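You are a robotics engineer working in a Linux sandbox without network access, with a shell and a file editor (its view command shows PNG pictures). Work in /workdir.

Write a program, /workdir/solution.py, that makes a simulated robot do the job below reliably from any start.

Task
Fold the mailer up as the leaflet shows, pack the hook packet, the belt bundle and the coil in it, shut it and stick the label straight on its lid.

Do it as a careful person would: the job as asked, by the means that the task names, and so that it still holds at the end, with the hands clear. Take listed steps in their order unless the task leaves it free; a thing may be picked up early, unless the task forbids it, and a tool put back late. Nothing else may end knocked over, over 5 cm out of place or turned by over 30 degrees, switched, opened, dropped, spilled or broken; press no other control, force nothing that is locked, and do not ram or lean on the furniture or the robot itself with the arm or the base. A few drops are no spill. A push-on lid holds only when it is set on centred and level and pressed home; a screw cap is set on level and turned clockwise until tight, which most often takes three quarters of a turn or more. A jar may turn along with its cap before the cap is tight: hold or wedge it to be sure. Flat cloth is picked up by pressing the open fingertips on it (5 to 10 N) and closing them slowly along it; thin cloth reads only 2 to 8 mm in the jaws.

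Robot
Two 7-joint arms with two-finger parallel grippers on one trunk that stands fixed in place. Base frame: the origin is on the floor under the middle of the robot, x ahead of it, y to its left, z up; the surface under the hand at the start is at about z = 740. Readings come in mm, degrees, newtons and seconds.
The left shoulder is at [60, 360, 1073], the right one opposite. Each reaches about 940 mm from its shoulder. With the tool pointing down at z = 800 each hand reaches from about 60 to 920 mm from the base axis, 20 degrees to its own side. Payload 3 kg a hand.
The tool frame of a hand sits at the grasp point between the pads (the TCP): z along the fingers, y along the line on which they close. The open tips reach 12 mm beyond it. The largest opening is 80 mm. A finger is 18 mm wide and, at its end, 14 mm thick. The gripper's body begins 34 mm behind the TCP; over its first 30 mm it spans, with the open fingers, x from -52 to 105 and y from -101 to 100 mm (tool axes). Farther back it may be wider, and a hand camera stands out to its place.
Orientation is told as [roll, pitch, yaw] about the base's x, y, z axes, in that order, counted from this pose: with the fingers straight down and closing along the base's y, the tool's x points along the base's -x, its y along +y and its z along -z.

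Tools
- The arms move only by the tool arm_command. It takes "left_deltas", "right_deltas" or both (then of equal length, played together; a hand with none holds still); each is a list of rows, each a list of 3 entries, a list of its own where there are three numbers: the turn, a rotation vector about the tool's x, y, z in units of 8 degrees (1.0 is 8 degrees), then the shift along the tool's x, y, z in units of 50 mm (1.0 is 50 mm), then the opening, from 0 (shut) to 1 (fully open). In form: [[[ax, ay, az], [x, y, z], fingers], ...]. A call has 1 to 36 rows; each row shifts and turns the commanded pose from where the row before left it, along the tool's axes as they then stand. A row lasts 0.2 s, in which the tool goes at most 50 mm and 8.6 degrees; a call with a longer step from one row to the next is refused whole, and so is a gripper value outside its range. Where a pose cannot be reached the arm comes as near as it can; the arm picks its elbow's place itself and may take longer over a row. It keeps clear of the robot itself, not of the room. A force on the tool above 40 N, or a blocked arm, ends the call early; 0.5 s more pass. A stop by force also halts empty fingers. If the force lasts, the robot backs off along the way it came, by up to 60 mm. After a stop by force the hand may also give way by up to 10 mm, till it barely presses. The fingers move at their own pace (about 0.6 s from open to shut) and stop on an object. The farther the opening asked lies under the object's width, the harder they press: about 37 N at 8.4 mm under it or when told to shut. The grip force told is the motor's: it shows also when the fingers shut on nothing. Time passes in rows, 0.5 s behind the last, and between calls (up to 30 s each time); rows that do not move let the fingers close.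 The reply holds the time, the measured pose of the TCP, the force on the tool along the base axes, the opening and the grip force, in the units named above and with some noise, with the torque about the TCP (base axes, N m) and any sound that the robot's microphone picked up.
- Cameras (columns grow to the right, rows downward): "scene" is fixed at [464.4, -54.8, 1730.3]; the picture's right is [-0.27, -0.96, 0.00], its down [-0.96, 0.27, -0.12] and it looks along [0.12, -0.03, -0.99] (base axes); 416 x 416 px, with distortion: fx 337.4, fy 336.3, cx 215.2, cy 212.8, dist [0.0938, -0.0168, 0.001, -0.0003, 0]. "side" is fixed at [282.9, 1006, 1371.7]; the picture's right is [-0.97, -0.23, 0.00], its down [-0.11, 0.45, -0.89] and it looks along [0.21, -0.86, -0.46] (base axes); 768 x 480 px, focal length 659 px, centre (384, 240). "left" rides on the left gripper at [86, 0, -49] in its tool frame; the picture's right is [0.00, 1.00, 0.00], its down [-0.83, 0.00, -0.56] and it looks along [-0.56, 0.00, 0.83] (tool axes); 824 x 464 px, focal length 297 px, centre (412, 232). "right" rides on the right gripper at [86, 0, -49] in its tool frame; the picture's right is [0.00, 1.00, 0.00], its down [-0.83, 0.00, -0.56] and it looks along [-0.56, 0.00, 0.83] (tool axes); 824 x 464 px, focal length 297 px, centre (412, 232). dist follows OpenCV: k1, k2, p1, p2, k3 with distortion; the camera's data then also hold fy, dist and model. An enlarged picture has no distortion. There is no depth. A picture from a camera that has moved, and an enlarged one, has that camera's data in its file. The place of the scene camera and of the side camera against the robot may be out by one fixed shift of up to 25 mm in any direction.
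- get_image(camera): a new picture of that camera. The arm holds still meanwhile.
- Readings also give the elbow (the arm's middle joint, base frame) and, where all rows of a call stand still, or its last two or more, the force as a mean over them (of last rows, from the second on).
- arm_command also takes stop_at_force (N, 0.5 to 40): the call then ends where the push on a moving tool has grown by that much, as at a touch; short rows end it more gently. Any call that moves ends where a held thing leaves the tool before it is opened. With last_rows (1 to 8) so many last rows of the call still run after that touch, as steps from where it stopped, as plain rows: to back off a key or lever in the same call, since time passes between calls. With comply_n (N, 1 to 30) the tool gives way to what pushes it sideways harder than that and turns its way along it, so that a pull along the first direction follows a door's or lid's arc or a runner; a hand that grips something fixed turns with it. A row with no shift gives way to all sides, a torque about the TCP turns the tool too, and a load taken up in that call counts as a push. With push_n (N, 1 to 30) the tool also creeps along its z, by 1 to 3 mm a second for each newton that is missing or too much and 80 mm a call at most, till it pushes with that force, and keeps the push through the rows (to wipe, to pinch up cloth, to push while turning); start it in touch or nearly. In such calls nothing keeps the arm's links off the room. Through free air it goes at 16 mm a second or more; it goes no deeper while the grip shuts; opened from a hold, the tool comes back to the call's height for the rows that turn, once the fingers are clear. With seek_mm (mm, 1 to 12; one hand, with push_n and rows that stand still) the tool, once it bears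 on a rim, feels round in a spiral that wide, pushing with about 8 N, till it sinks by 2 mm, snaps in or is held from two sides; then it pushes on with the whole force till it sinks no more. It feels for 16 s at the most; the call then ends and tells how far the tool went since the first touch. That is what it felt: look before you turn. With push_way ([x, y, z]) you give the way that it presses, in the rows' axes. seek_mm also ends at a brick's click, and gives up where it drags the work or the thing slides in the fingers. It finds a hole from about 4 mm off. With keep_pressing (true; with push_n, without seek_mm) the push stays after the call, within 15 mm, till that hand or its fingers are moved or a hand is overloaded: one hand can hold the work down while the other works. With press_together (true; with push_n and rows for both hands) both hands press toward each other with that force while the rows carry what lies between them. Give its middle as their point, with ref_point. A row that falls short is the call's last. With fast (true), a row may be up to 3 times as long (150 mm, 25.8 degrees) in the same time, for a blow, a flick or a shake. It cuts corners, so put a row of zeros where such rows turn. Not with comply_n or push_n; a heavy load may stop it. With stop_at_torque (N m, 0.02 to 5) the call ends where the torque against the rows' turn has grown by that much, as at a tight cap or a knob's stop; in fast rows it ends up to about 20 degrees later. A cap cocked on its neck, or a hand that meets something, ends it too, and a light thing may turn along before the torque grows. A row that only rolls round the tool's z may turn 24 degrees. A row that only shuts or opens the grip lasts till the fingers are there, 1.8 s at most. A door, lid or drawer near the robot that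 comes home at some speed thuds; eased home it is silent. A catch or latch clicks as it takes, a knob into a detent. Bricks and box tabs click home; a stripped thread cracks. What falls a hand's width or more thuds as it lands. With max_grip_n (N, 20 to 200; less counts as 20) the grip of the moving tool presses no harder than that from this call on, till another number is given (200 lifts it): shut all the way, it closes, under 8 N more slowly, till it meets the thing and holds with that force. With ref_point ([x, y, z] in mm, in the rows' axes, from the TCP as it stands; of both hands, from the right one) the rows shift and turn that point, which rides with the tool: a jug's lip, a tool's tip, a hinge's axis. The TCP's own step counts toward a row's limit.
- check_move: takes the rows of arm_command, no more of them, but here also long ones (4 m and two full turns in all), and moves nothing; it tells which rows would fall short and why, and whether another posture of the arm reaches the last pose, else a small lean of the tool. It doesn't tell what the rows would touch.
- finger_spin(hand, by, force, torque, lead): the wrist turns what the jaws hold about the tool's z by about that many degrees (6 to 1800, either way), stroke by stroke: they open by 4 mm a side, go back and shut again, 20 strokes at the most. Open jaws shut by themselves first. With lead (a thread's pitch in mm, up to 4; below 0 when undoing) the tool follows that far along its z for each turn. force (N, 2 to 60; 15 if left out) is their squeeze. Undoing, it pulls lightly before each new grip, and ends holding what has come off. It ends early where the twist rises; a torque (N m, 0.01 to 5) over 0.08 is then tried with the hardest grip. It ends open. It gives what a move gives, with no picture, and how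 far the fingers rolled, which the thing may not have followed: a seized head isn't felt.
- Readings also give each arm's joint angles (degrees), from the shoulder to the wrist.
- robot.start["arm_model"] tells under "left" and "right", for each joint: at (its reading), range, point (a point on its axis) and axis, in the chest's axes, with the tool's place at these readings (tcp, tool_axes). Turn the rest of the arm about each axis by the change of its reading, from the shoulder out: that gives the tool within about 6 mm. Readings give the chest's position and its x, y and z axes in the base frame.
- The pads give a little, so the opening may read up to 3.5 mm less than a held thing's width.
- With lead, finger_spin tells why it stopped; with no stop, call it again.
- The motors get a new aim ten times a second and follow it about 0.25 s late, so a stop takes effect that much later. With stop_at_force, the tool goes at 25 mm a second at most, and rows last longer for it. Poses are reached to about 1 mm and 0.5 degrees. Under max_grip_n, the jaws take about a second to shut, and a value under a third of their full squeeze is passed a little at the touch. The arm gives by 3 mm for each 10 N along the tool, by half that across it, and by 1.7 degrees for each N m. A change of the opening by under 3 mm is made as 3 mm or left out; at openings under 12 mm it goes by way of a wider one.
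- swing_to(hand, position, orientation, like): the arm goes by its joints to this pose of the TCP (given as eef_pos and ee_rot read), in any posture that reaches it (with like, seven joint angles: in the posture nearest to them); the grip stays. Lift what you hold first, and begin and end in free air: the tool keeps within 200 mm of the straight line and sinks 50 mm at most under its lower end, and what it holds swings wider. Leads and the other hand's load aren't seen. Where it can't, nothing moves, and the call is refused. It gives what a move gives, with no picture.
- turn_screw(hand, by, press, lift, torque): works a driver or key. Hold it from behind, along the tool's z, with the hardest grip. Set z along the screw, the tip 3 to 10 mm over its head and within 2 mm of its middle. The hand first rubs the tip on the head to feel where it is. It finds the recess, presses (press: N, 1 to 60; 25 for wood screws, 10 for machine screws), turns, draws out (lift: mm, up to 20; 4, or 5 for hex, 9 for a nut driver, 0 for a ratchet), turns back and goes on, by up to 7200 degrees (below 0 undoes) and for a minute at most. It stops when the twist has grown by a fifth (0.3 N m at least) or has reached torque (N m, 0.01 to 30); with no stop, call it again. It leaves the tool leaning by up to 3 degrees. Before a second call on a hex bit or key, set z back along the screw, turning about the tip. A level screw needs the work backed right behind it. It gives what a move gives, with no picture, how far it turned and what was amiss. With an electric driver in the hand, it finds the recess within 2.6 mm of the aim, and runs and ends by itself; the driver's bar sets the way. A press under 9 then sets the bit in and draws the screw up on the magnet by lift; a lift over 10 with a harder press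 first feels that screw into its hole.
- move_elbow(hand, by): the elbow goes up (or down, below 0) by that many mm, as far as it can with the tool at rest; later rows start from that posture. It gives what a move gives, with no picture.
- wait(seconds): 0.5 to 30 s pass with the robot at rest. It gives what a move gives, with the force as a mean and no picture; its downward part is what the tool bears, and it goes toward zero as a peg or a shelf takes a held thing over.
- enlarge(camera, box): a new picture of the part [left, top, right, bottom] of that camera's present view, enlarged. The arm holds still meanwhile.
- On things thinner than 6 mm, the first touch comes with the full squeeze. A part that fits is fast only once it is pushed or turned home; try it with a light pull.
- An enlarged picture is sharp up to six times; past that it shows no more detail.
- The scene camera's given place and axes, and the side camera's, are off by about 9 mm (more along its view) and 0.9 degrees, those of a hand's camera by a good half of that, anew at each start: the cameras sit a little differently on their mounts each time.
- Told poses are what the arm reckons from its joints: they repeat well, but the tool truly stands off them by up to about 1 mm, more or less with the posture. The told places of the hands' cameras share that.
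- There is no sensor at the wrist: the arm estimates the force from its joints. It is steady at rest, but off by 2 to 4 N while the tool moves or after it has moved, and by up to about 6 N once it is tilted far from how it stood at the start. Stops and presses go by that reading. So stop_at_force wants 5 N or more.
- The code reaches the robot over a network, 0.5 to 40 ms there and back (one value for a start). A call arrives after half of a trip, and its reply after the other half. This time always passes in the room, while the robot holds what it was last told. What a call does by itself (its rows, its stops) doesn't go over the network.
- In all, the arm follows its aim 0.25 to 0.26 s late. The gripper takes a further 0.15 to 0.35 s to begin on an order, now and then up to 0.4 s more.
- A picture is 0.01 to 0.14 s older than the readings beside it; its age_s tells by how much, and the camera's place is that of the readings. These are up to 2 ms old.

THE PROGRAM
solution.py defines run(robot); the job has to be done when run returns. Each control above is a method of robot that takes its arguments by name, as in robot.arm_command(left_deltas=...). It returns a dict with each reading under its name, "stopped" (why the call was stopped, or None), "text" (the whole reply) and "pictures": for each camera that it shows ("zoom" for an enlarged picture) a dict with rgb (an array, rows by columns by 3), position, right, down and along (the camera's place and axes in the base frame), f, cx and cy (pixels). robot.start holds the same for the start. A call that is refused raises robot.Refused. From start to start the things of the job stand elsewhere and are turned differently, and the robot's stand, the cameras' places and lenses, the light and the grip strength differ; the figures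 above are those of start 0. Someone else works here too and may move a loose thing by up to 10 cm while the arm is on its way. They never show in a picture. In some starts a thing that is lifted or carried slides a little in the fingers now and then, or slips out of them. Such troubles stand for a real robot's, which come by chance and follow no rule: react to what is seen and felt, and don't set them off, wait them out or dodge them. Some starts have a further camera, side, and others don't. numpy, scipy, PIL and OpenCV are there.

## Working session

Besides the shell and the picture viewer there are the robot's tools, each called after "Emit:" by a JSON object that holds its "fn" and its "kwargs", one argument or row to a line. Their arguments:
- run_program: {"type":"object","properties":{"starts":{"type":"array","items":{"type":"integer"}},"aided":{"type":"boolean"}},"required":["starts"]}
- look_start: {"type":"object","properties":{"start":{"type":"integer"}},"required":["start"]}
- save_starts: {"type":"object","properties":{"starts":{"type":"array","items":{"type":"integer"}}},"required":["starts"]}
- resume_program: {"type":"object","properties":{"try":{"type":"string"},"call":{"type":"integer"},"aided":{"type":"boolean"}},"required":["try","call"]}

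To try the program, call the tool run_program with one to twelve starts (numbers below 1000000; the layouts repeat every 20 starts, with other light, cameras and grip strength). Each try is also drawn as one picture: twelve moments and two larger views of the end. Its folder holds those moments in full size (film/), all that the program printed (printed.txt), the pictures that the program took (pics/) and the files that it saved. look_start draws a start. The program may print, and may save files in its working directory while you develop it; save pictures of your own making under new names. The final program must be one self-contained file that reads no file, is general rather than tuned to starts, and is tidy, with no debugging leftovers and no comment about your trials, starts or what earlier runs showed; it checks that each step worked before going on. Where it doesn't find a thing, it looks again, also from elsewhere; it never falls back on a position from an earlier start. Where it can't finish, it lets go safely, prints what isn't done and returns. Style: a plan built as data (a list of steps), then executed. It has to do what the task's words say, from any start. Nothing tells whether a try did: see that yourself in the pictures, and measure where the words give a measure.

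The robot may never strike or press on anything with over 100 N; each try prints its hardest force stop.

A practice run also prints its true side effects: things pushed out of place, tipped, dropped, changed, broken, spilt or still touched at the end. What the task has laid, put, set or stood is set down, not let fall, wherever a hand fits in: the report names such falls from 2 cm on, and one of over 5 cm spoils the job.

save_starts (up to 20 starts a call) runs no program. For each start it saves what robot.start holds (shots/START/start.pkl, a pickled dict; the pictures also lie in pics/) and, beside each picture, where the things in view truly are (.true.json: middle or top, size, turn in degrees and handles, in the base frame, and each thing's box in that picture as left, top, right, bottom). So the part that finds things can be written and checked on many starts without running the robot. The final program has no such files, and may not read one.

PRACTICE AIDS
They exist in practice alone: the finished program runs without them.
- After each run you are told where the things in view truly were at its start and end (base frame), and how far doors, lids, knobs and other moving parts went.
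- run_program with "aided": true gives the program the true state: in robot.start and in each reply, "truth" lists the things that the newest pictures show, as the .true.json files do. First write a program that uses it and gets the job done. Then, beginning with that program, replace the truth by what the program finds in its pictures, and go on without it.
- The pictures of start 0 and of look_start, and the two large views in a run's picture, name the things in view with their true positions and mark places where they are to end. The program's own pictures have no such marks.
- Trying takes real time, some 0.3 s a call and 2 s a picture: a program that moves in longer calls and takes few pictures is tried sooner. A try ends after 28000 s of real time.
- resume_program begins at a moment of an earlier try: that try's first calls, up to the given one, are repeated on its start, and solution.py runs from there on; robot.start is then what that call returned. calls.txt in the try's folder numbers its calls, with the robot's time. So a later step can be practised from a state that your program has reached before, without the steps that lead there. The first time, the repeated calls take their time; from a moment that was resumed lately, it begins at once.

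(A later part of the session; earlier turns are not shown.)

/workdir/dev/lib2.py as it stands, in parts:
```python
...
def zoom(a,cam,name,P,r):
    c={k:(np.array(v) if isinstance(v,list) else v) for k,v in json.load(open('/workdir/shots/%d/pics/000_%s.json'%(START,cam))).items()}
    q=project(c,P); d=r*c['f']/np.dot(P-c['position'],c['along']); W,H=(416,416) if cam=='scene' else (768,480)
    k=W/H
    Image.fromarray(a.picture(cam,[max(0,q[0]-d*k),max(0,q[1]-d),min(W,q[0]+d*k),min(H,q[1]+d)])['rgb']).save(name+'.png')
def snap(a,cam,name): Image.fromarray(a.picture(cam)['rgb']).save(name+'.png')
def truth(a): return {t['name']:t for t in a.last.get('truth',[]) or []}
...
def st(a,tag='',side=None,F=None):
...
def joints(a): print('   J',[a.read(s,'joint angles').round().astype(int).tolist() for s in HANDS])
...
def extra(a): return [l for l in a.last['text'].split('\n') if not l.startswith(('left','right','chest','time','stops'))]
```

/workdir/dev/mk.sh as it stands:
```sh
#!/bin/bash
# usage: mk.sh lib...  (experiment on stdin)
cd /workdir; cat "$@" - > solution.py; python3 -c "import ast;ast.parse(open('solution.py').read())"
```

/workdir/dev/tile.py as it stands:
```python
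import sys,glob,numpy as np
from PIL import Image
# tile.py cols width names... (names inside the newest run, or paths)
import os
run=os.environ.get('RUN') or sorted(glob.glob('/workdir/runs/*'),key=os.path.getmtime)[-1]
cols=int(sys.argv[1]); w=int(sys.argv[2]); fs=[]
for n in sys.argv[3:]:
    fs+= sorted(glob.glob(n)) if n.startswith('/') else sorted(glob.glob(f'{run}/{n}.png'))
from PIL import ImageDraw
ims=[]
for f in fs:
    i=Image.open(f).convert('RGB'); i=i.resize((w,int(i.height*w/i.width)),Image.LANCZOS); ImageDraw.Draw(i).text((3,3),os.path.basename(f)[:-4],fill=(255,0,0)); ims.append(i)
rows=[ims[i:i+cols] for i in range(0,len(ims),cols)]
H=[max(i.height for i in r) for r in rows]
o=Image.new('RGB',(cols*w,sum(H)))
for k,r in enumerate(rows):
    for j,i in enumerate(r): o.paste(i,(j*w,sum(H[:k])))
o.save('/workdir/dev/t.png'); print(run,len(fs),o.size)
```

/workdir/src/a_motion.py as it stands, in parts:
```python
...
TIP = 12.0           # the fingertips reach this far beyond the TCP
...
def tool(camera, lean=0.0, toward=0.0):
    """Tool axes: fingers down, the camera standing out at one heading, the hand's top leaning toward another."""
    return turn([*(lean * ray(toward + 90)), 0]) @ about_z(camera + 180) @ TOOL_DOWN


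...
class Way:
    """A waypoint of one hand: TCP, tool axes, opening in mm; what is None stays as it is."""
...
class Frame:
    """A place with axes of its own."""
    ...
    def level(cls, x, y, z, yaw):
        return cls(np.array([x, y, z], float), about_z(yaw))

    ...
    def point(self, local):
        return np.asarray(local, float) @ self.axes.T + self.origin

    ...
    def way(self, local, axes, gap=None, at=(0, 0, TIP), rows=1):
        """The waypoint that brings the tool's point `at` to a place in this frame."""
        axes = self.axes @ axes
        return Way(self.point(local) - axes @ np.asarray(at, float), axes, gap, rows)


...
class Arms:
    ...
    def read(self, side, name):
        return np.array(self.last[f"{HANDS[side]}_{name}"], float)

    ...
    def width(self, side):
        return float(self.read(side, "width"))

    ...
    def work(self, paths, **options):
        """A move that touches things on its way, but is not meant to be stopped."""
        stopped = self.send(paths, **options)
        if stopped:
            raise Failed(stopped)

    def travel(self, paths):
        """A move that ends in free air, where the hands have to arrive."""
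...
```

```bash
cd /workdir && cat > dev/e6.py <<'E'
def lab(a,tag):
    t=truth(a).get('label'); m=truth(a).get('mailer'); print('%.1f'%a.last['time'],tag,a.read(R,'contact_force').round(1).tolist(),a.width(R),t and [t['centre'],t['yaw'],t['tilt'],t['foot_top_z']],m and m['centre'][:2],extra(a) or '')
def rear(T,v,z,lean,gap,rows=2,u=0,up=0):
    ax=tool(0,lean,-90)
    return T.way((u,v,z),ax,gap,at=(0,-np.sign(ax[1,1])*gap/2,TIP-up),rows=rows)
def peel(a,T,lean=22):
    P=lambda *q,**k: rear(T,*q,**k)
    a.travel({R:[P(-70,100,lean,40,up=14),P(-54,0,lean,40,up=14)]}); joints(a); lab(a,'before')
    arc=lambda t,r=22.5: (-21.4-r*np.cos(np.radians(t)),r*np.sin(np.radians(t)))
    a.work({R:[P(*arc(t),lean,40,up=14) for t in (0,20,40)]}); lab(a,'lifting'); zoom(a,'side','b',T.point((0,-20,0)),60)
    a.work({R:[P(*arc(60),lean,40,up=14),P(-28,25,lean,40,up=14)]}); lab(a,'lifted'); zoom(a,'side','c',T.point((0,-20,0)),60)
    a.work({R:[P(-28,25,lean,g,up=14) for g in (30,20,10,0)]+[Way(rows=3)]}); lab(a,'pinched'); zoom(a,'side','d',T.point((0,-20,0)),60)
    a.work({R:[P(-15,45,lean,0,up=14,rows=4),P(-5,70,lean,0,up=14,rows=4),P(-10,130,lean,0,up=14,rows=6)]}); lab(a,'peeled'); zoom(a,'side','e',T.point((0,0,80)),70)
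def lay(a,F,free=76):
    P=lambda d,h,gap=0,rows=3: rear(F,46.5-d*free/78,72+h,45,gap,rows,u=20)
    a.travel({R:[P(53,110)]}); joints(a); lab(a,'over'); zoom(a,'side','f',F.point((20,0,140)),70)
    for q in [(53,60),(57,53),(62,47),(66,40),(70,29),(72.6,20),(74.8,12)]:
        a.work({R:[P(*q)]}); lab(a,q)
        if q[1] in (40,12): zoom(a,'side','g%d'%q[1],F.point((20,0,90)),60)
    a.work({R:[P(74.8,13,g,2) for g in (6,12,20)]+[Way(rows=3)]}); lab(a,'open'); zoom(a,'side','h',F.point((20,0,90)),60)
    a.work({R:[P(110,13,20,8)]}); lab(a,'back'); zoom(a,'side','i',F.point((20,0,90)),60)
    a.travel({R:[P(130,80,20)]}); lab(a,'away')
E
dev/mk.sh src/a_motion.py src/b_model.py dev/lib2.py dev/e6.py <<'E'
def exp(a):
    T=Frame.level(618,-351,815,-90); F=Frame.level(472,2,740.4,-91.7)
    peel(a,T); lay(a,F)
E
```

```text
(no output)
```

Emit:
{"fn": "resume_program", "kwargs": {
  "try": "runs/067_start0",
  "call": 254,
  "aided": true
}}

```text
start 0: the program ran to its end; ended at 602 s after 27 calls; force stops 0; side effects: sample label is still touched; sample label does not stay where it was left; picture: runs/069_start0/film.png
truly, at the start (base frame, mm): mailer middle [458.0, -29.0, 741.0], turned -102.0 degrees; hook packet middle [670.0, 162.0, 748.0], turned -180.0 degrees; mailer inside top [462.0, -30.0, 743.0], turned -102.0 degrees; belt bundle middle [433.0, 276.0, 748.0], turned 98.0 degrees; coil middle [629.0, 254.0, 748.0], turned -105.0 degrees; label middle [618.0, -351.0, 815.0], turned -90.0 degrees; mailer left inner wall middle [501.0, 179.0, 741.0], turned to 0.0 degrees (shut 90.0, open 0.0); mailer right back ear middle [518.0, -168.0, 741.0], turned to 0.0 degrees (shut 90.0, open 0.0); mailer right wall top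 middle [422.0, -202.0, 741.0], turned to 0.0 degrees (shut 90.0, open 0.0); mailer right outer wall middle [430.0, -164.0, 741.0], turned to -0.0 degrees (shut 90.0, open 0.0); mailer left wall top middle [494.0, 143.0, 741.0], turned to 0.0 degrees (shut 90.0, open 0.0); mailer right inner wall middle [414.0, -238.0, 741.0], turned to 0.0 degrees (shut 90.0, open 0.0); mailer right lid wing middle [605.0, -180.0, 741.0], turned to 0.0 degrees (shut 90.0, open 0.0); mailer left outer wall middle [486.0, 106.0, 741.0], turned to -0.0 degrees (shut 90.0, open 0.0); mailer right front ear middle [347.0, -133.0, 741.0], turned to -0.0 degrees (shut 90.0, open 0.0); mailer left front ear middle [398.0, 110.0, 741.0], turned to -0.0 degrees (shut 90.0, open 0.0)
truly, at the end (base frame, mm): mailer middle [414.0, -2.0, 741.0], turned -111.0 degrees; mailer inside top [418.0, -4.0, 743.0], turned -111.0 degrees; label middle [373.0, -23.0, 871.0], turned -89.0 degrees; mailer lid middle [414.0, -2.0, 809.0], turned to 91.1 degrees (shut 90.0, open 0.0); mailer right wall top middle [378.0, -95.0, 811.0], turned to 88.9 degrees (shut 90.0, open 0.0); mailer tuck flap middle [366.0, 17.0, 776.0], turned to 88.5 degrees (shut 90.0, open 0.0); mailer front wall middle [363.0, 18.0, 776.0], turned to 89.4 degrees (shut 90.0, open 0.0); mailer right lid wing middle [383.0, -87.0, 783.0], turned to 93.2 degrees (shut 90.0, open 0.0); mailer back wall middle [464.0, -22.0, 776.0], turned to 91.0 degrees (shut 90.0, open 0.0); mailer right inner wall middle [379.0, -92.0, 777.0], turned to 90.5 degrees (shut 90.0, open 0.0); mailer right outer wall middle [376.0, -99.0, 776.0], turned to 89.6 degrees (shut 90.0, open 0.0); mailer left wall top middle [451.0, 91.0, 810.0], turned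 to 93.6 degrees (shut 90.0, open 0.0); mailer left lid wing middle [449.0, 82.0, 783.0], turned to 92.5 degrees (shut 90.0, open 0.0); mailer left inner wall middle [449.0, 88.0, 776.0], turned to 85.8 degrees (shut 90.0, open 0.0); mailer left front ear middle [422.0, 102.0, 775.0], turned to 89.5 degrees (shut 90.0, open 0.0); mailer left outer wall middle [452.0, 94.0, 776.0], turned to 89.6 degrees (shut 90.0, open 0.0)
truly, parts that move: mailer left inner wall turns from 90 (shut) to 0 (open) degrees: 0 at the start, 0 to 85.8 on the way, 85.8 at the end; mailer right back ear turns from 90 (shut) to 0 (open) degrees: 0 at the start, 0 to 0 on the way, 0 at the end; mailer right wall top turns from 90 (shut) to 0 (open) degrees: 0 at the start, 0 to 88.9 on the way, 88.9 at the end; mailer right outer wall turns from 90 (shut) to 0 (open) degrees: -0 at the start, -0 to 89.6 on the way, 89.6 at the end; mailer left wall top turns from 90 (shut) to 0 (open) degrees: 0 at the start, 0 to 93.6 on the way, 93.6 at the end; mailer right inner wall turns from 90 (shut) to 0 (open) degrees: 0 at the start, 0 to 90.5 on the way, 90.5 at the end; mailer right lid wing turns from 90 (shut) to 0 (open) degrees: 0 at the start, 0 to 93.2 on the way, 93.2 at the end; mailer left outer wall turns from 90 (shut) to 0 (open) degrees: -0 at the start, -0 to 89.6 on the way, 89.6 at the end
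   J [[13, -38, 8, 173, 7, 45, 15], [3, 22, -1, 144, 7, -9, -94]]
570.7 before [-0.9, 0.9, 0.0] 39.6 [[618.0, -351.0, 815.0], -90.0, 0, [814.0, 816.0]] None 
572.4 lifting [-3.2, 1.0, 0.6] 39.8 [[620.0, -351.0, 825.0], -90.0, 0, [815.0, 834.0]] None 
574.2 lifted [-1.5, 1.3, -0.2] 39.6 [[626.0, -352.0, 829.0], -90.0, 0, [815.0, 843.0]] None 
577.4 pinched [3.1, 0.9, -0.8] 0.2 [[627.0, -352.0, 829.0], -90.0, 0, [815.0, 843.0]] None 
581.2 peeled [0.0, 1.3, -0.6] 0.2 [[623.0, -351.0, 905.0], -90.0, 70, [863.0, 948.0]] None 
   J [[13, -38, 8, 173, 7, 45, 15], [59, 5, -15, 140, -89, 30, 36]]
586.3 over [-1.1, 1.4, -1.0] 0.2 [[485.0, -19.0, 900.0], -92.0, 51, [866.0, 935.0]] None 
587.9 (53, 60) [-0.3, 3.4, 0.3] 0.2 [[485.0, -18.0, 851.0], -91.0, 51, [816.0, 885.0]] None 
589.0 (57, 53) [-1.0, 1.3, -0.4] 0.2 [[483.0, -18.0, 845.0], -91.0, 49, [811.0, 878.0]] None 
590.1 (62, 47) [-1.1, 1.2, -0.6] 0.2 [[481.0, -19.0, 842.0], -91.0, 42, [812.0, 872.0]] None 
591.2 (66, 40) [-0.9, 1.7, 1.3] 0.2 [[479.0, -18.0, 838.0], -91.0, 35, [812.0, 865.0]] None 
592.9 (70, 29) [-1.2, 2.9, -0.5] 0.2 [[478.0, -18.0, 832.0], -91.0, 26, [812.0, 853.0]] None 
594.0 (72.6, 20) [-1.1, 3.3, 0.3] 0.2 [[477.0, -18.0, 828.0], -91.0, 19, [812.0, 845.0]] None 
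595.1 (74.8, 12) [-1.5, 1.0, -0.5] 0.2 [[476.0, -18.0, 824.0], -91.0, 5, [812.0, 837.0]] None 
598.0 open [-0.5, 3.4, -0.7] 19.8 [[476.0, -18.0, 825.0], -92.0, 11, [812.0, 838.0]] None 
600.5 back [-1.6, 3.7, 0.1] 19.6 [[444.0, -24.0, 825.0], -100.0, 18, [812.0, 838.0]] None 
602.3 away [-0.6, 2.8, -0.5] 19.8 [[373.0, -23.0, 870.0], -89.0, 131, [833.0, 907.0]] None
```

```bash
cd /workdir && python3 dev/tile.py 3 520 b c d e f g40 g12 h i
```

```text
/workdir/runs/069_start0 9 (1560, 975)
```

View /workdir/dev/t.png

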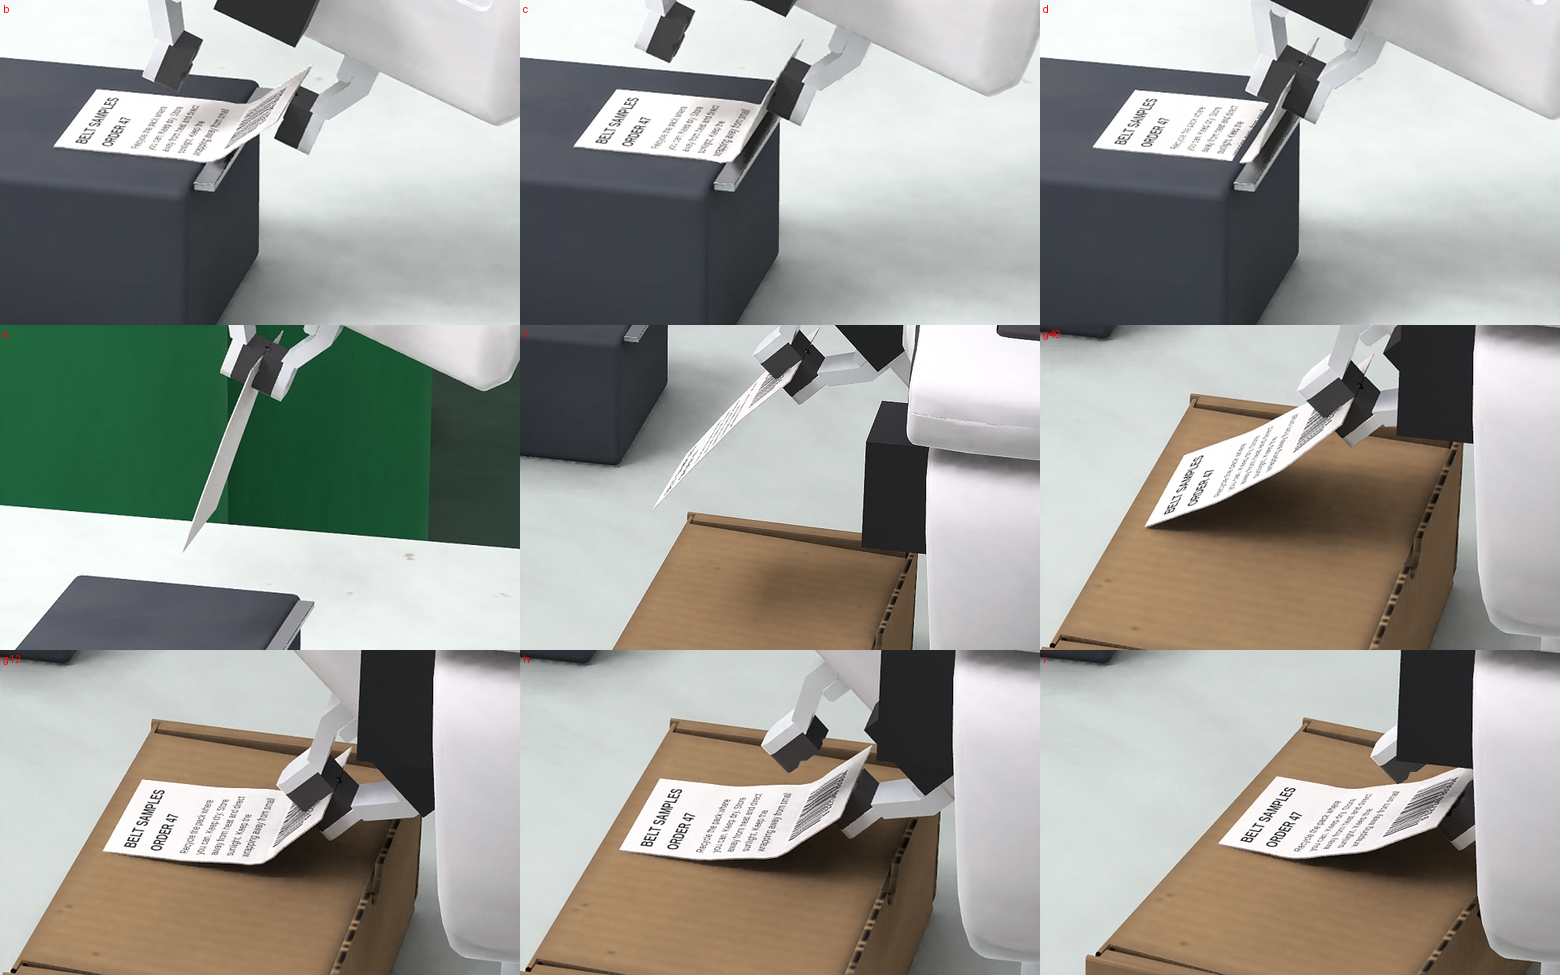

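```bash
cd /workdir; grep " 592.9" runs/069_start0/calls.txt | head -1
dev/mk.sh src/a_motion.py src/b_model.py dev/lib2.py dev/e6.py <<'E'
def front(F,v,z,lean,gap,rows=2,u=20):
    ax=tool(0,lean,-90)
    return F.way((u,v,z),ax,gap,at=(0,np.sign(ax[1,1])*gap/2,TIP),rows=rows)
def exp(a):
    F=Frame.level(472,2,740.4,-91.7); free=76; a.gap[R]=0
    P=lambda d,h,lean,gap=0,rows=3: rear(F,46.5-d*free/78,72+h,lean,gap,rows,u=20)
    a.work({R:[P(70.8,20,30),P(71.7,14,12),P(72.5,10,-6)]}); lab(a,'upright'); zoom(a,'side','a',F.point((20,0,90)),50)
    a.work({R:[P(72.5,10,-6,g,2) for g in (8,16,24)]+[Way(rows=2)]}); lab(a,'open')
    a.work({R:[front(F,0,72+1,-6,24,4),front(F,0,72-4,-6,24,4)]}); lab(a,'press'); zoom(a,'side','b',F.point((20,0,90)),50)
    for g in (32,40,48,60):
        a.work({R:[front(F,0,72-4,-6,g-4,2),front(F,0,72-4,-6,g,2)]}); lab(a,g); zoom(a,'side','c%d'%g,F.point((20,0,90)),50)
    a.travel({R:[front(F,0,120,-6,60)]}); lab(a,'up'); zoom(a,'side','d',F.point((20,0,90)),50)
    for v in (-32,-11,13,35):
        D=lambda z,rows=1: F.way((20,v,z),tool(-90),20,rows=rows)
        a.travel({R:[D(80)]}); a.work({R:[D(73,3),D(68,4)]}); lab(a,v); a.work({R:[D(80)]})
    a.travel({R:[F.way((20,-30,170),tool(90),80)]}); lab(a,'done'); snap(a,'right','e'); zoom(a,'side','f',F.point((20,0,70)),50); st(a)
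E
```

```text
273 592.9 s arm_command
```

Emit:
{"fn": "resume_program", "kwargs": {
  "try": "runs/069_start0",
  "call": 273,
  "aided": true
}}

```text
start 0: the program ran to its end; ended at 636 s after 33 calls; force stops 0; side effects: none; picture: runs/070_start0/film.png
truly, at the start (base frame, mm): mailer middle [458.0, -29.0, 741.0], turned -102.0 degrees; hook packet middle [670.0, 162.0, 748.0], turned -180.0 degrees; mailer inside top [462.0, -30.0, 743.0], turned -102.0 degrees; belt bundle middle [433.0, 276.0, 748.0], turned 98.0 degrees; coil middle [629.0, 254.0, 748.0], turned -105.0 degrees; label middle [618.0, -351.0, 815.0], turned -90.0 degrees; mailer left inner wall middle [501.0, 179.0, 741.0], turned to 0.0 degrees (shut 90.0, open 0.0); mailer right back ear middle [518.0, -168.0, 741.0], turned to 0.0 degrees (shut 90.0, open 0.0); mailer right wall top middle [422.0, -202.0, 741.0], turned to 0.0 degrees (shut 90.0, open 0.0); mailer right outer wall middle [430.0, -164.0, 741.0], turned to -0.0 degrees (shut 90.0, open 0.0); mailer left wall top middle [494.0, 143.0, 741.0], turned to 0.0 degrees (shut 90.0, open 0.0); mailer right inner wall middle [414.0, -238.0, 741.0], turned to 0.0 degrees (shut 90.0, open 0.0); mailer right lid wing middle [605.0, -180.0, 741.0], turned to 0.0 degrees (shut 90.0, open 0.0); mailer left outer wall middle [486.0, 106.0, 741.0], turned to -0.0 degrees (shut 90.0, open 0.0); mailer right front ear middle [347.0, -133.0, 741.0], turned to -0.0 degrees (shut 90.0, open 0.0); mailer left front ear middle [398.0, 110.0, 741.0], turned to -0.0 degrees (shut 90.0, open 0.0)
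truly, at the end (base frame, mm): label middle [463.0, -18.0, 810.0], turned -91.0 degrees; mailer lid middle [465.0, 3.0, 808.0], turned to 91.5 degrees (shut 90.0, open 0.0); mailer right wall top middle [462.0, -98.0, 811.0], turned to 88.6 degrees (shut 90.0, open 0.0); mailer front wall middle [410.0, 4.0, 776.0], turned to 89.4 degrees (shut 90.0, open 0.0); mailer tuck flap middle [413.0, 4.0, 775.0], turned to 88.1 degrees (shut 90.0, open 0.0); mailer right lid wing middle [464.0, -88.0, 783.0], turned to 93.2 degrees (shut 90.0, open 0.0); mailer right inner wall middle [462.0, -94.0, 777.0], turned to 90.8 degrees (shut 90.0, open 0.0); mailer back wall middle [518.0, 1.0, 776.0], turned to 91.0 degrees (shut 90.0, open 0.0); mailer left wall top middle [467.0, 103.0, 810.0], turned to 93.4 degrees (shut 90.0, open 0.0); mailer right front ear middle [432.0, -97.0, 775.0], turned to 89.5 degrees (shut 90.0, open 0.0); mailer right outer wall middle [462.0, -101.0, 776.0], turned to 89.6 degrees (shut 90.0, open 0.0); mailer left lid wing middle [469.0, 93.0, 783.0], turned to 92.5 degrees (shut 90.0, open 0.0); mailer left inner wall middle [467.0, 99.0, 776.0], turned to 86.0 degrees (shut 90.0, open 0.0); mailer left front ear middle [437.0, 103.0, 775.0], turned to 89.5 degrees (shut 90.0, open 0.0); mailer left outer wall middle [467.0, 106.0, 776.0], turned to 89.6 degrees (shut 90.0, open 0.0); label feeder middle [656.0, -352.0, 777.0], turned -90.0 degrees
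truly, parts that move: mailer left inner wall turns from 90 (shut) to 0 (open) degrees: 0 at the start, 0 to 86 on the way, 86 at the end; mailer right back ear turns from 90 (shut) to 0 (open) degrees: 0 at the start, 0 to 0 on the way, 0 at the end; mailer right wall top turns from 90 (shut) to 0 (open) degrees: 0 at the start, 0 to 88.9 on the way, 88.6 at the end; mailer right outer wall turns from 90 (shut) to 0 (open) degrees: -0 at the start, -0 to 89.6 on the way, 89.6 at the end; mailer left wall top turns from 90 (shut) to 0 (open) degrees: 0 at the start, 0 to 93.6 on the way, 93.4 at the end; mailer right inner wall turns from 90 (shut) to 0 (open) degrees: 0 at the start, 0 to 90.8 on the way, 90.8 at the end; mailer right lid wing turns from 90 (shut) to 0 (open) degrees: 0 at the start, 0 to 93.2 on the way, 93.2 at the end; mailer left outer wall turns from 90 (shut) to 0 (open) degrees: -0 at the start, -0 to 89.6 on the way, 89.6 at the end
596.2 upright [-1.5, 2.5, -1.4] 0.2 [[476.0, -19.0, 825.0], -92.0, 2, [809.0, 840.0]] None 
598.8 open [-1.3, 2.2, -0.6] 23.7 [[472.0, -19.0, 835.0], -92.0, 48, [810.0, 859.0]] None 
600.9 press [-2.1, -1.1, 6.7] 23.9 [[477.0, -19.0, 832.0], -92.0, 27, [810.0, 854.0]] None 
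602.6 32 [3.1, 0.2, 5.9] 32.2 [[467.0, -18.0, 830.0], -91.0, 33, [810.0, 849.0]] None 
604.4 40 [1.8, 0.5, 5.5] 40.2 [[465.0, -18.0, 826.0], -91.0, 26, [810.0, 842.0]] None 
606.1 48 [2.4, 0.8, 3.0] 48.5 [[464.0, -18.0, 824.0], -91.0, 20, [810.0, 837.0]] None 
607.8 60 [3.6, 0.8, 4.4] 59.8 [[463.0, -18.0, 811.0], -91.0, 1, [810.0, 813.0]] None 
609.3 up [-0.1, 0.6, 0.1] 59.8 [[463.0, -18.0, 810.0], -91.0, 3, [808.0, 812.0]] None 
617.1 -32 [-0.5, 0.9, 1.6] 19.6 [[463.0, -18.0, 810.0], -91.0, 3, [808.0, 812.0]] None 
620.7 -11 [-0.6, 1.5, 3.4] 19.6 [[463.0, -18.0, 810.0], -91.0, 3, [808.0, 812.0]] None 
624.2 13 [-3.3, -0.3, 4.5] 19.6 [[463.0, -18.0, 810.0], -91.0, 3, [808.0, 812.0]] None 
627.8 35 [-1.7, -0.8, 4.2] 19.6 [[463.0, -18.0, 810.0], -91.0, 3, [808.0, 812.0]] None 
635.4 done [0.6, 1.0, -0.9] 80.0 [[463.0, -18.0, 810.0], -91.0, 3, [808.0, 812.0]] None 
635.4  > [] None  llw=92 lid=92 rlw=93 tf=88
```

```bash
cd /workdir && python3 dev/tile.py 3 480 a b c32 c40 c48 c60 d e f
```

```text
/workdir/runs/070_start0 9 (1440, 900)
```

View /workdir/dev/t.png

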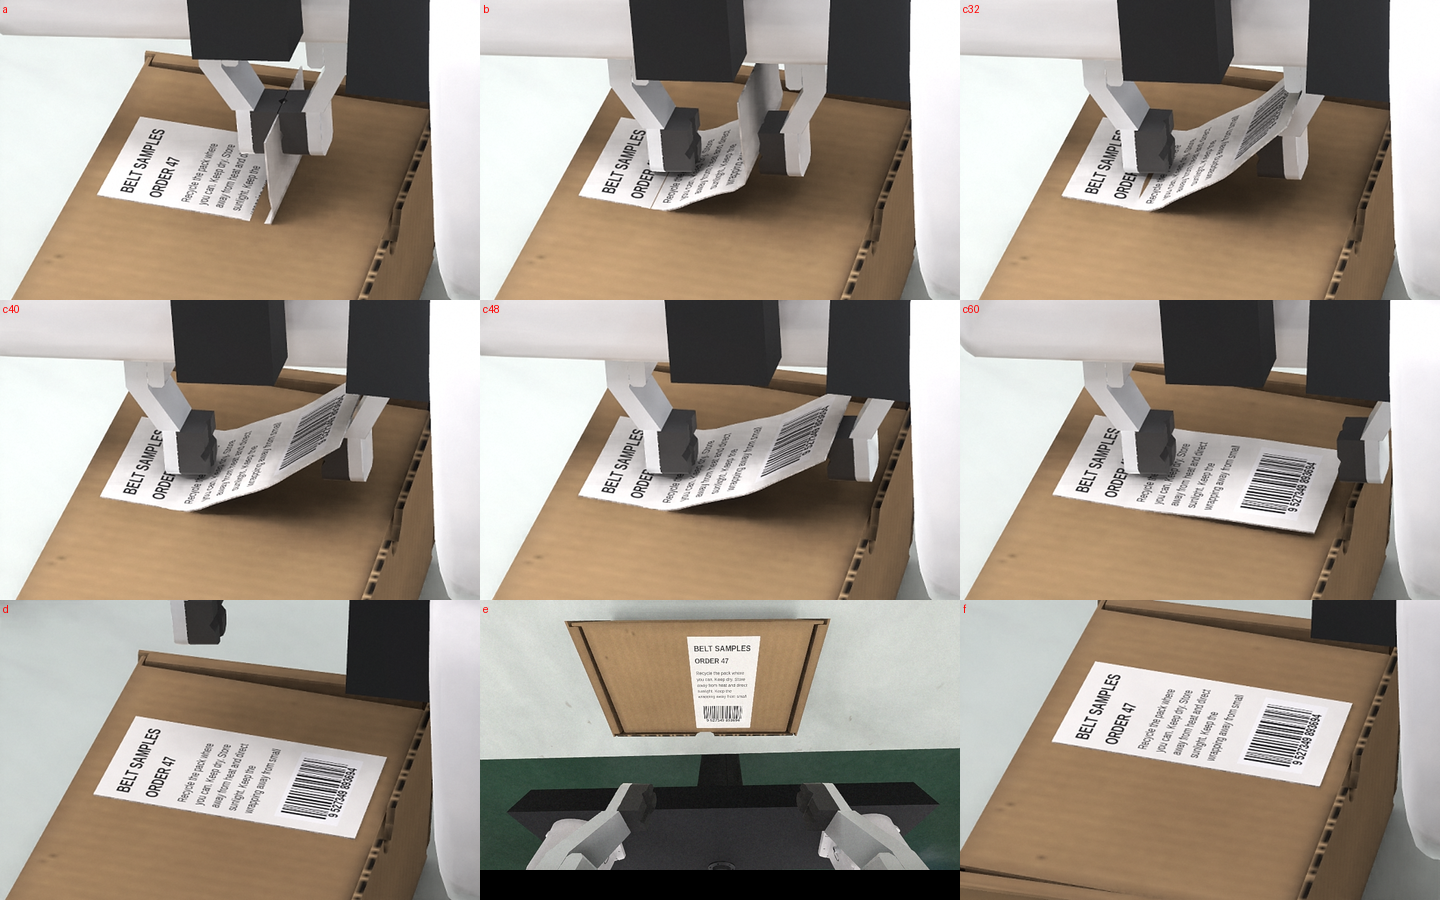

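```bash
cd /workdir
for r in 036 037; do echo "== $r"; sed -n '/^def extra/,$p' runs/${r}_start0/solution.py | tail -n +2 | head -50; [ $r = 036 ] && sed -n '/^def exp/,$p' runs/${r}_start0/solution.py; done; sed -n '/^def prise/,/^def exp/p' runs/037_start0/solution.py; cat runs/037_start0/printed.txt | cut -c1-260; echo; cat runs/043_start0/printed.txt | cut -c1-220
```

```text
== 036
def exp(a):
    F=Frame(458,-29,740.4,-101.7)
    # shift to canonical by caging
    T=lambda F,s,d,z: F.way((s*(150+14+d),s*(55.5+9+d),z),tool(-90),0)
    a.travel({s:[T(F,s,8,110)] for s in HANDS})
    a.travel({s:[T(F,s,8,5)] for s in HANDS})
    a.work({s:[T(F,s,6,.6),T(F,s,0,.6)] for s in HANDS}); st(a,'cage',0,F)
    G=Frame(475,0,740.4,-90)
    a.work({s:[replace(T(G,s,0,.6),rows=6)] for s in HANDS}); st(a,'moved',0,G)
    a.travel({s:[T(G,s,5,1),T(G,s,5,120)] for s in HANDS}); st(a,'up')
    prise(a,G)
== 037
def prise(a,F,s=L,u=60):
    stop=lambda d,z: F.way((-s*106,222+d,z),tool(-90,12,-90),0,at=(9,0,TIP))
    def P(first,second,rows=1):
        (x1,z1),(x2,z2)=first,second; spread=44*s*-1
        axes=about_z(np.degrees(np.arctan((x2-x1)/spread)))@about_y(-np.degrees(np.arctan((z2-z1)/spread)))@tool(-90)
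        return F.way((-s*u,-122+(x1+x2)/2,(z1+z2)/2),axes,30,at=(-9,0,TIP),rows=rows)
    a.travel({s:[P((-9,110),(-14,110))],-s:[stop(8,110)]})
    a.travel({s:[P((-7,5),(-12,5))],-s:[stop(8,5)]})
    a.work({s:[P((-5,-.5),(-10,-.5),5)],-s:[stop(6,-1)]}); st(a,'down',0,F)
    a.work({s:[P((4,-.3),(-4,-.3),5)],-s:[stop(-3,-1)]}); st(a,'touch',0,F)
    for q in [P((4.5,20),(-3,20),3),P((4.5,20),(-3,5),3),P((4.5,20),(6,5),3),P((-3,20),(6,5),3),P((0,24),(10,22),3)]:
        a.work({s:[q]}); st(a,'step',s,F)
    for t in (30,40,50,60,66):
        x,z=68*(1-np.cos(np.radians(t))),68*np.sin(np.radians(t))
        x+=np.interp(t,[30,50],[8,4]); z=max(22,z-15)
        a.work({s:[P((x-8,z),(x,z),2)]}); st(a,t,s,F)
    a.wait(4)
    a.travel({s:[P((0,30),(5,30)),P((-20,35),(-20,35)),P((-20,130),(-20,130))],-s:[Way(),stop(8,5),stop(8,130)]}); st(a,'rest')
def exp(a):
 15.3 down F[0, 0, 0] w29.9 tip[59.2, -138.2, 0.0] err[0.2, 0.3, 0.5] F[-1, -1, 0] w0.0 tip[106.3, 237.1, 0.9] err[0.3, 0.3, -0.0] > [475, 0, 742] -91.0  
 16.8 touch F[-7, 2, 2] w29.9 tip[57.6, -133.4, 0.0] err[-0.8, -2.6, 0.3] F[6, 1, 1] w0.0 tip[107.5, 230.6, 1.8] err[1.5, 2.7, 0.9] > [478, 0, 742] -91.0  
 17.9 step F[-6, 1, 0] w29.9 tip[58.2, -132.7, 19.8] err[-0.2, -2.6, -0.2] > [478, -1, 750] -91.0 5 bw=2 lid=2
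 19.5 step F[-6, 2, -1] w29.9 tip[58.9, -132.2, 12.1] err[0.4, -2.1, -0.4] > [477, -2, 751] -91.0 5 bw=2 lid=2
 20.8 step F[-8, 0, 0] w29.9 tip[61.0, -129.2, 12.6] err[0.7, -3.5, 0.0] > [478, -2, 750] -91.0 5 bw=3 lid=3
 21.9 step F[-10, 0, 1] w29.7 tip[63.0, -134.0, 12.1] err[1.2, -4.8, -0.5] > [480, -1, 748] -91.0 6 bw=4 fw=2 lid=3
 23.3 step F[-12, 0, 1] w29.7 tip[62.5, -129.8, 22.9] err[0.6, -4.1, -0.1] > [482, 2, 756] -92.0 11 bw=8 fw=4 lid=4
 24.2 30 F[-18, 1, 3] w29.7 tip[62.6, -124.5, 21.9] err[1.1, -6.8, -0.1] > [485, 2, 752] -92.0 10 bw=10 fw=9 lid=2
 25.1 40 F[-20, 0, 4] w29.7 tip[62.6, -121.0, 28.8] err[1.1, -8.1, 0.1] > [486, 2, 752] -92.0 11 bw=11 fw=13 lid=2
 26.1 50 F[-7, 0, 2] w29.9 tip[62.8, -109.6, 37.4] err[1.2, -3.1, 0.3] > [480, 2, 744] -92.0 2 bw=2 fw=48
 27.0 60 F[-6, 0, 0] w29.9 tip[62.0, -99.4, 44.4] err[0.4, -2.6, 0.5] > [479, 3, 743] -92.0 2 bw=2 fw=60
 27.9 66 F[-5, 0, 1] w29.9 tip[63.0, -91.9, 47.8] err[1.4, -1.4, 0.7] > [478, 3, 743] -92.0 2 bw=2 fw=68
 35.2 rest > [475, 4, 742] -92.0  fw=37

   J [[18, 51, 4, 92, -10, 32, 28], [36, 26, 12, 142, -24, 13, 62]]
 15.4 touch F[8, 2, 3] w0.0 tip[-107.9, 231.2, 1.0] err[-1.9, 3.2, 1.0] F[-8, 0, 1] w30.1 tip[2.2, -133.3, -0.4] err[0.5, -1.4, -0.1] > [478, -1, 742] -90.0  
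 16.5 step F[-6, 0, 0] w30.1 tip[2.0, -131.8, 19.6] err[0.4, -0.9, -1.4] > [479, -1, 750] -91.0 5 bw=2 lid=3
 18.0 step F[-8, -1, 1] w30.1 tip[1.5, -133.3, 12.6] err[-0.1, -2.4, -0.9] > [478, 0, 742] -91.0 1 
 19.4 step F[-8, -2, 0] w30.4 tip[0.0, -128.4, 12.3] err[-0.0, -1.8, -1.2] > [478, -1, 742] -90.0  
 20.7 step F[0, 1, -1] w29.9 tip[-2.2, -130.3, 13.2] err[-0.5, 0.2, -0.3] > [475, -1, 742] -91.0  
 22.2 12 F[4, 1, 3] w0.0 tip[-107.5, 229.5, 1.1] err[-1.5, 1.5, 1.1] F[0, 1, -1] w29.9 tip[-2.5, -126.1, 21.8] err[-0.8, 0.9, 0.2] > [475, -1, 742] -91.0  
 23.4 20 F[3, 2, 4] w0.0 tip[-107.5, 229.4, 1.1] err[-1.5, 1.4, 1.1] F[0, 0, -1] w29.9 tip[-1.7, -119.7, 44.6] err[-0.0, 0.1, -0.6] > [475, -1, 741] -91.0  
 24.5 30 F[3, 2, 4] w0.0 tip[-107.5, 229.4, 1.1] err[-1.5, 1.4, 1.1] F[-2, 1, 0] w29.9 tip[-1.8, -105.5, 73.3] err[-0.1, 0.7, 0.3] > [475, -1, 741] -91.0  
 25.6 40 F[3, 2, 4] w0.0 tip[-107.5, 229.4, 1.1] err[-1.5, 1.4, 1.1] F[0, 2, 0] w29.9 tip[-1.4, -88.6, 98.3] err[0.3, 0.6, 0.2] > [475, -1, 741] -91.0  
 26.7 50 F[2, 2, 4] w0.0 tip[-107.4, 229.4, 1.1] err[-1.4, 1.4, 1.1] F[-1, 1, 0] w29.9 tip[-1.6, -67.5, 119.5] err[0.0, 0.7, -0.3] > [475, -1, 741] -91.0  
 27.9 60 F[2, 2, 4] w0.0 tip[-107.4, 229.4, 1.1] err[-1.4, 1.4, 1.1] F[1, 1, -1] w29.9 tip[-1.9, -43.3, 137.0] err[-0.3, 0.5, -0.4] > [475, -1, 741] -91.0  
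 29.0 70 F[2, 2, 4] w0.0 tip[-107.4, 229.4, 1.1] err[-1.4, 1.4, 1.1] F[0, 1, -2] w29.9 tip[-1.7, -23.1, 146.3] err[-0.0, -7.1, -4.1] > [475, -1, 741] -91.0  
 29.7 78 F[2, 2, 4] w0.0 tip[-107.4, 229.4, 1.1] err[-1.4, 1.4, 1.1] F[0, 1, -2] w29.9 tip[-1.7, -23.2, 146.2] err[-0.1, -30.8, -11.0] > [475, -1, 741] -91.0  
 37.2 held F[2, 2, 4] w0.0 tip[-107.4, 229.4, 1.1] err[-1.4, 1.4, 1.1] F[0, 1, -1] w29.9 tip[-1.7, -23.2, 146.3] err[-0.1, -30.8, -10.9] > [475, -1, 741] -91.0  
   J [[18, 50, 4, 94, -10, 31, 28], [42, 12, 1, 131, -1, 36, 54]]
 38.4 65 F[0, 1, 0] w29.9 tip[-1.8, -64.0, 134.5] err[-0.1, -30.8, -10.0] > [475, -1, 741] -91.0  
 39.5 55 F[0, 0, -1] w29.9 tip[-2.0, -89.9, 118.7] err[-0.4, -30.1, -10.5] > [475, -1, 741] -91.0  
 40.6 47 F[0, 1, 0] w29.9 tip[-2.0, -109.5, 102.8] err[-0.4, -30.6, -10.9] > [475, -1, 741] -91.0  
 41.8 40 F[1, 0, 0] w29.9 tip[-2.5, -124.5, 87.0] err[-0.9, -30.9, -11.1] > [475, -1, 741] -91.0  
 46.2 rest > [475, -1, 741] -91.0  
```

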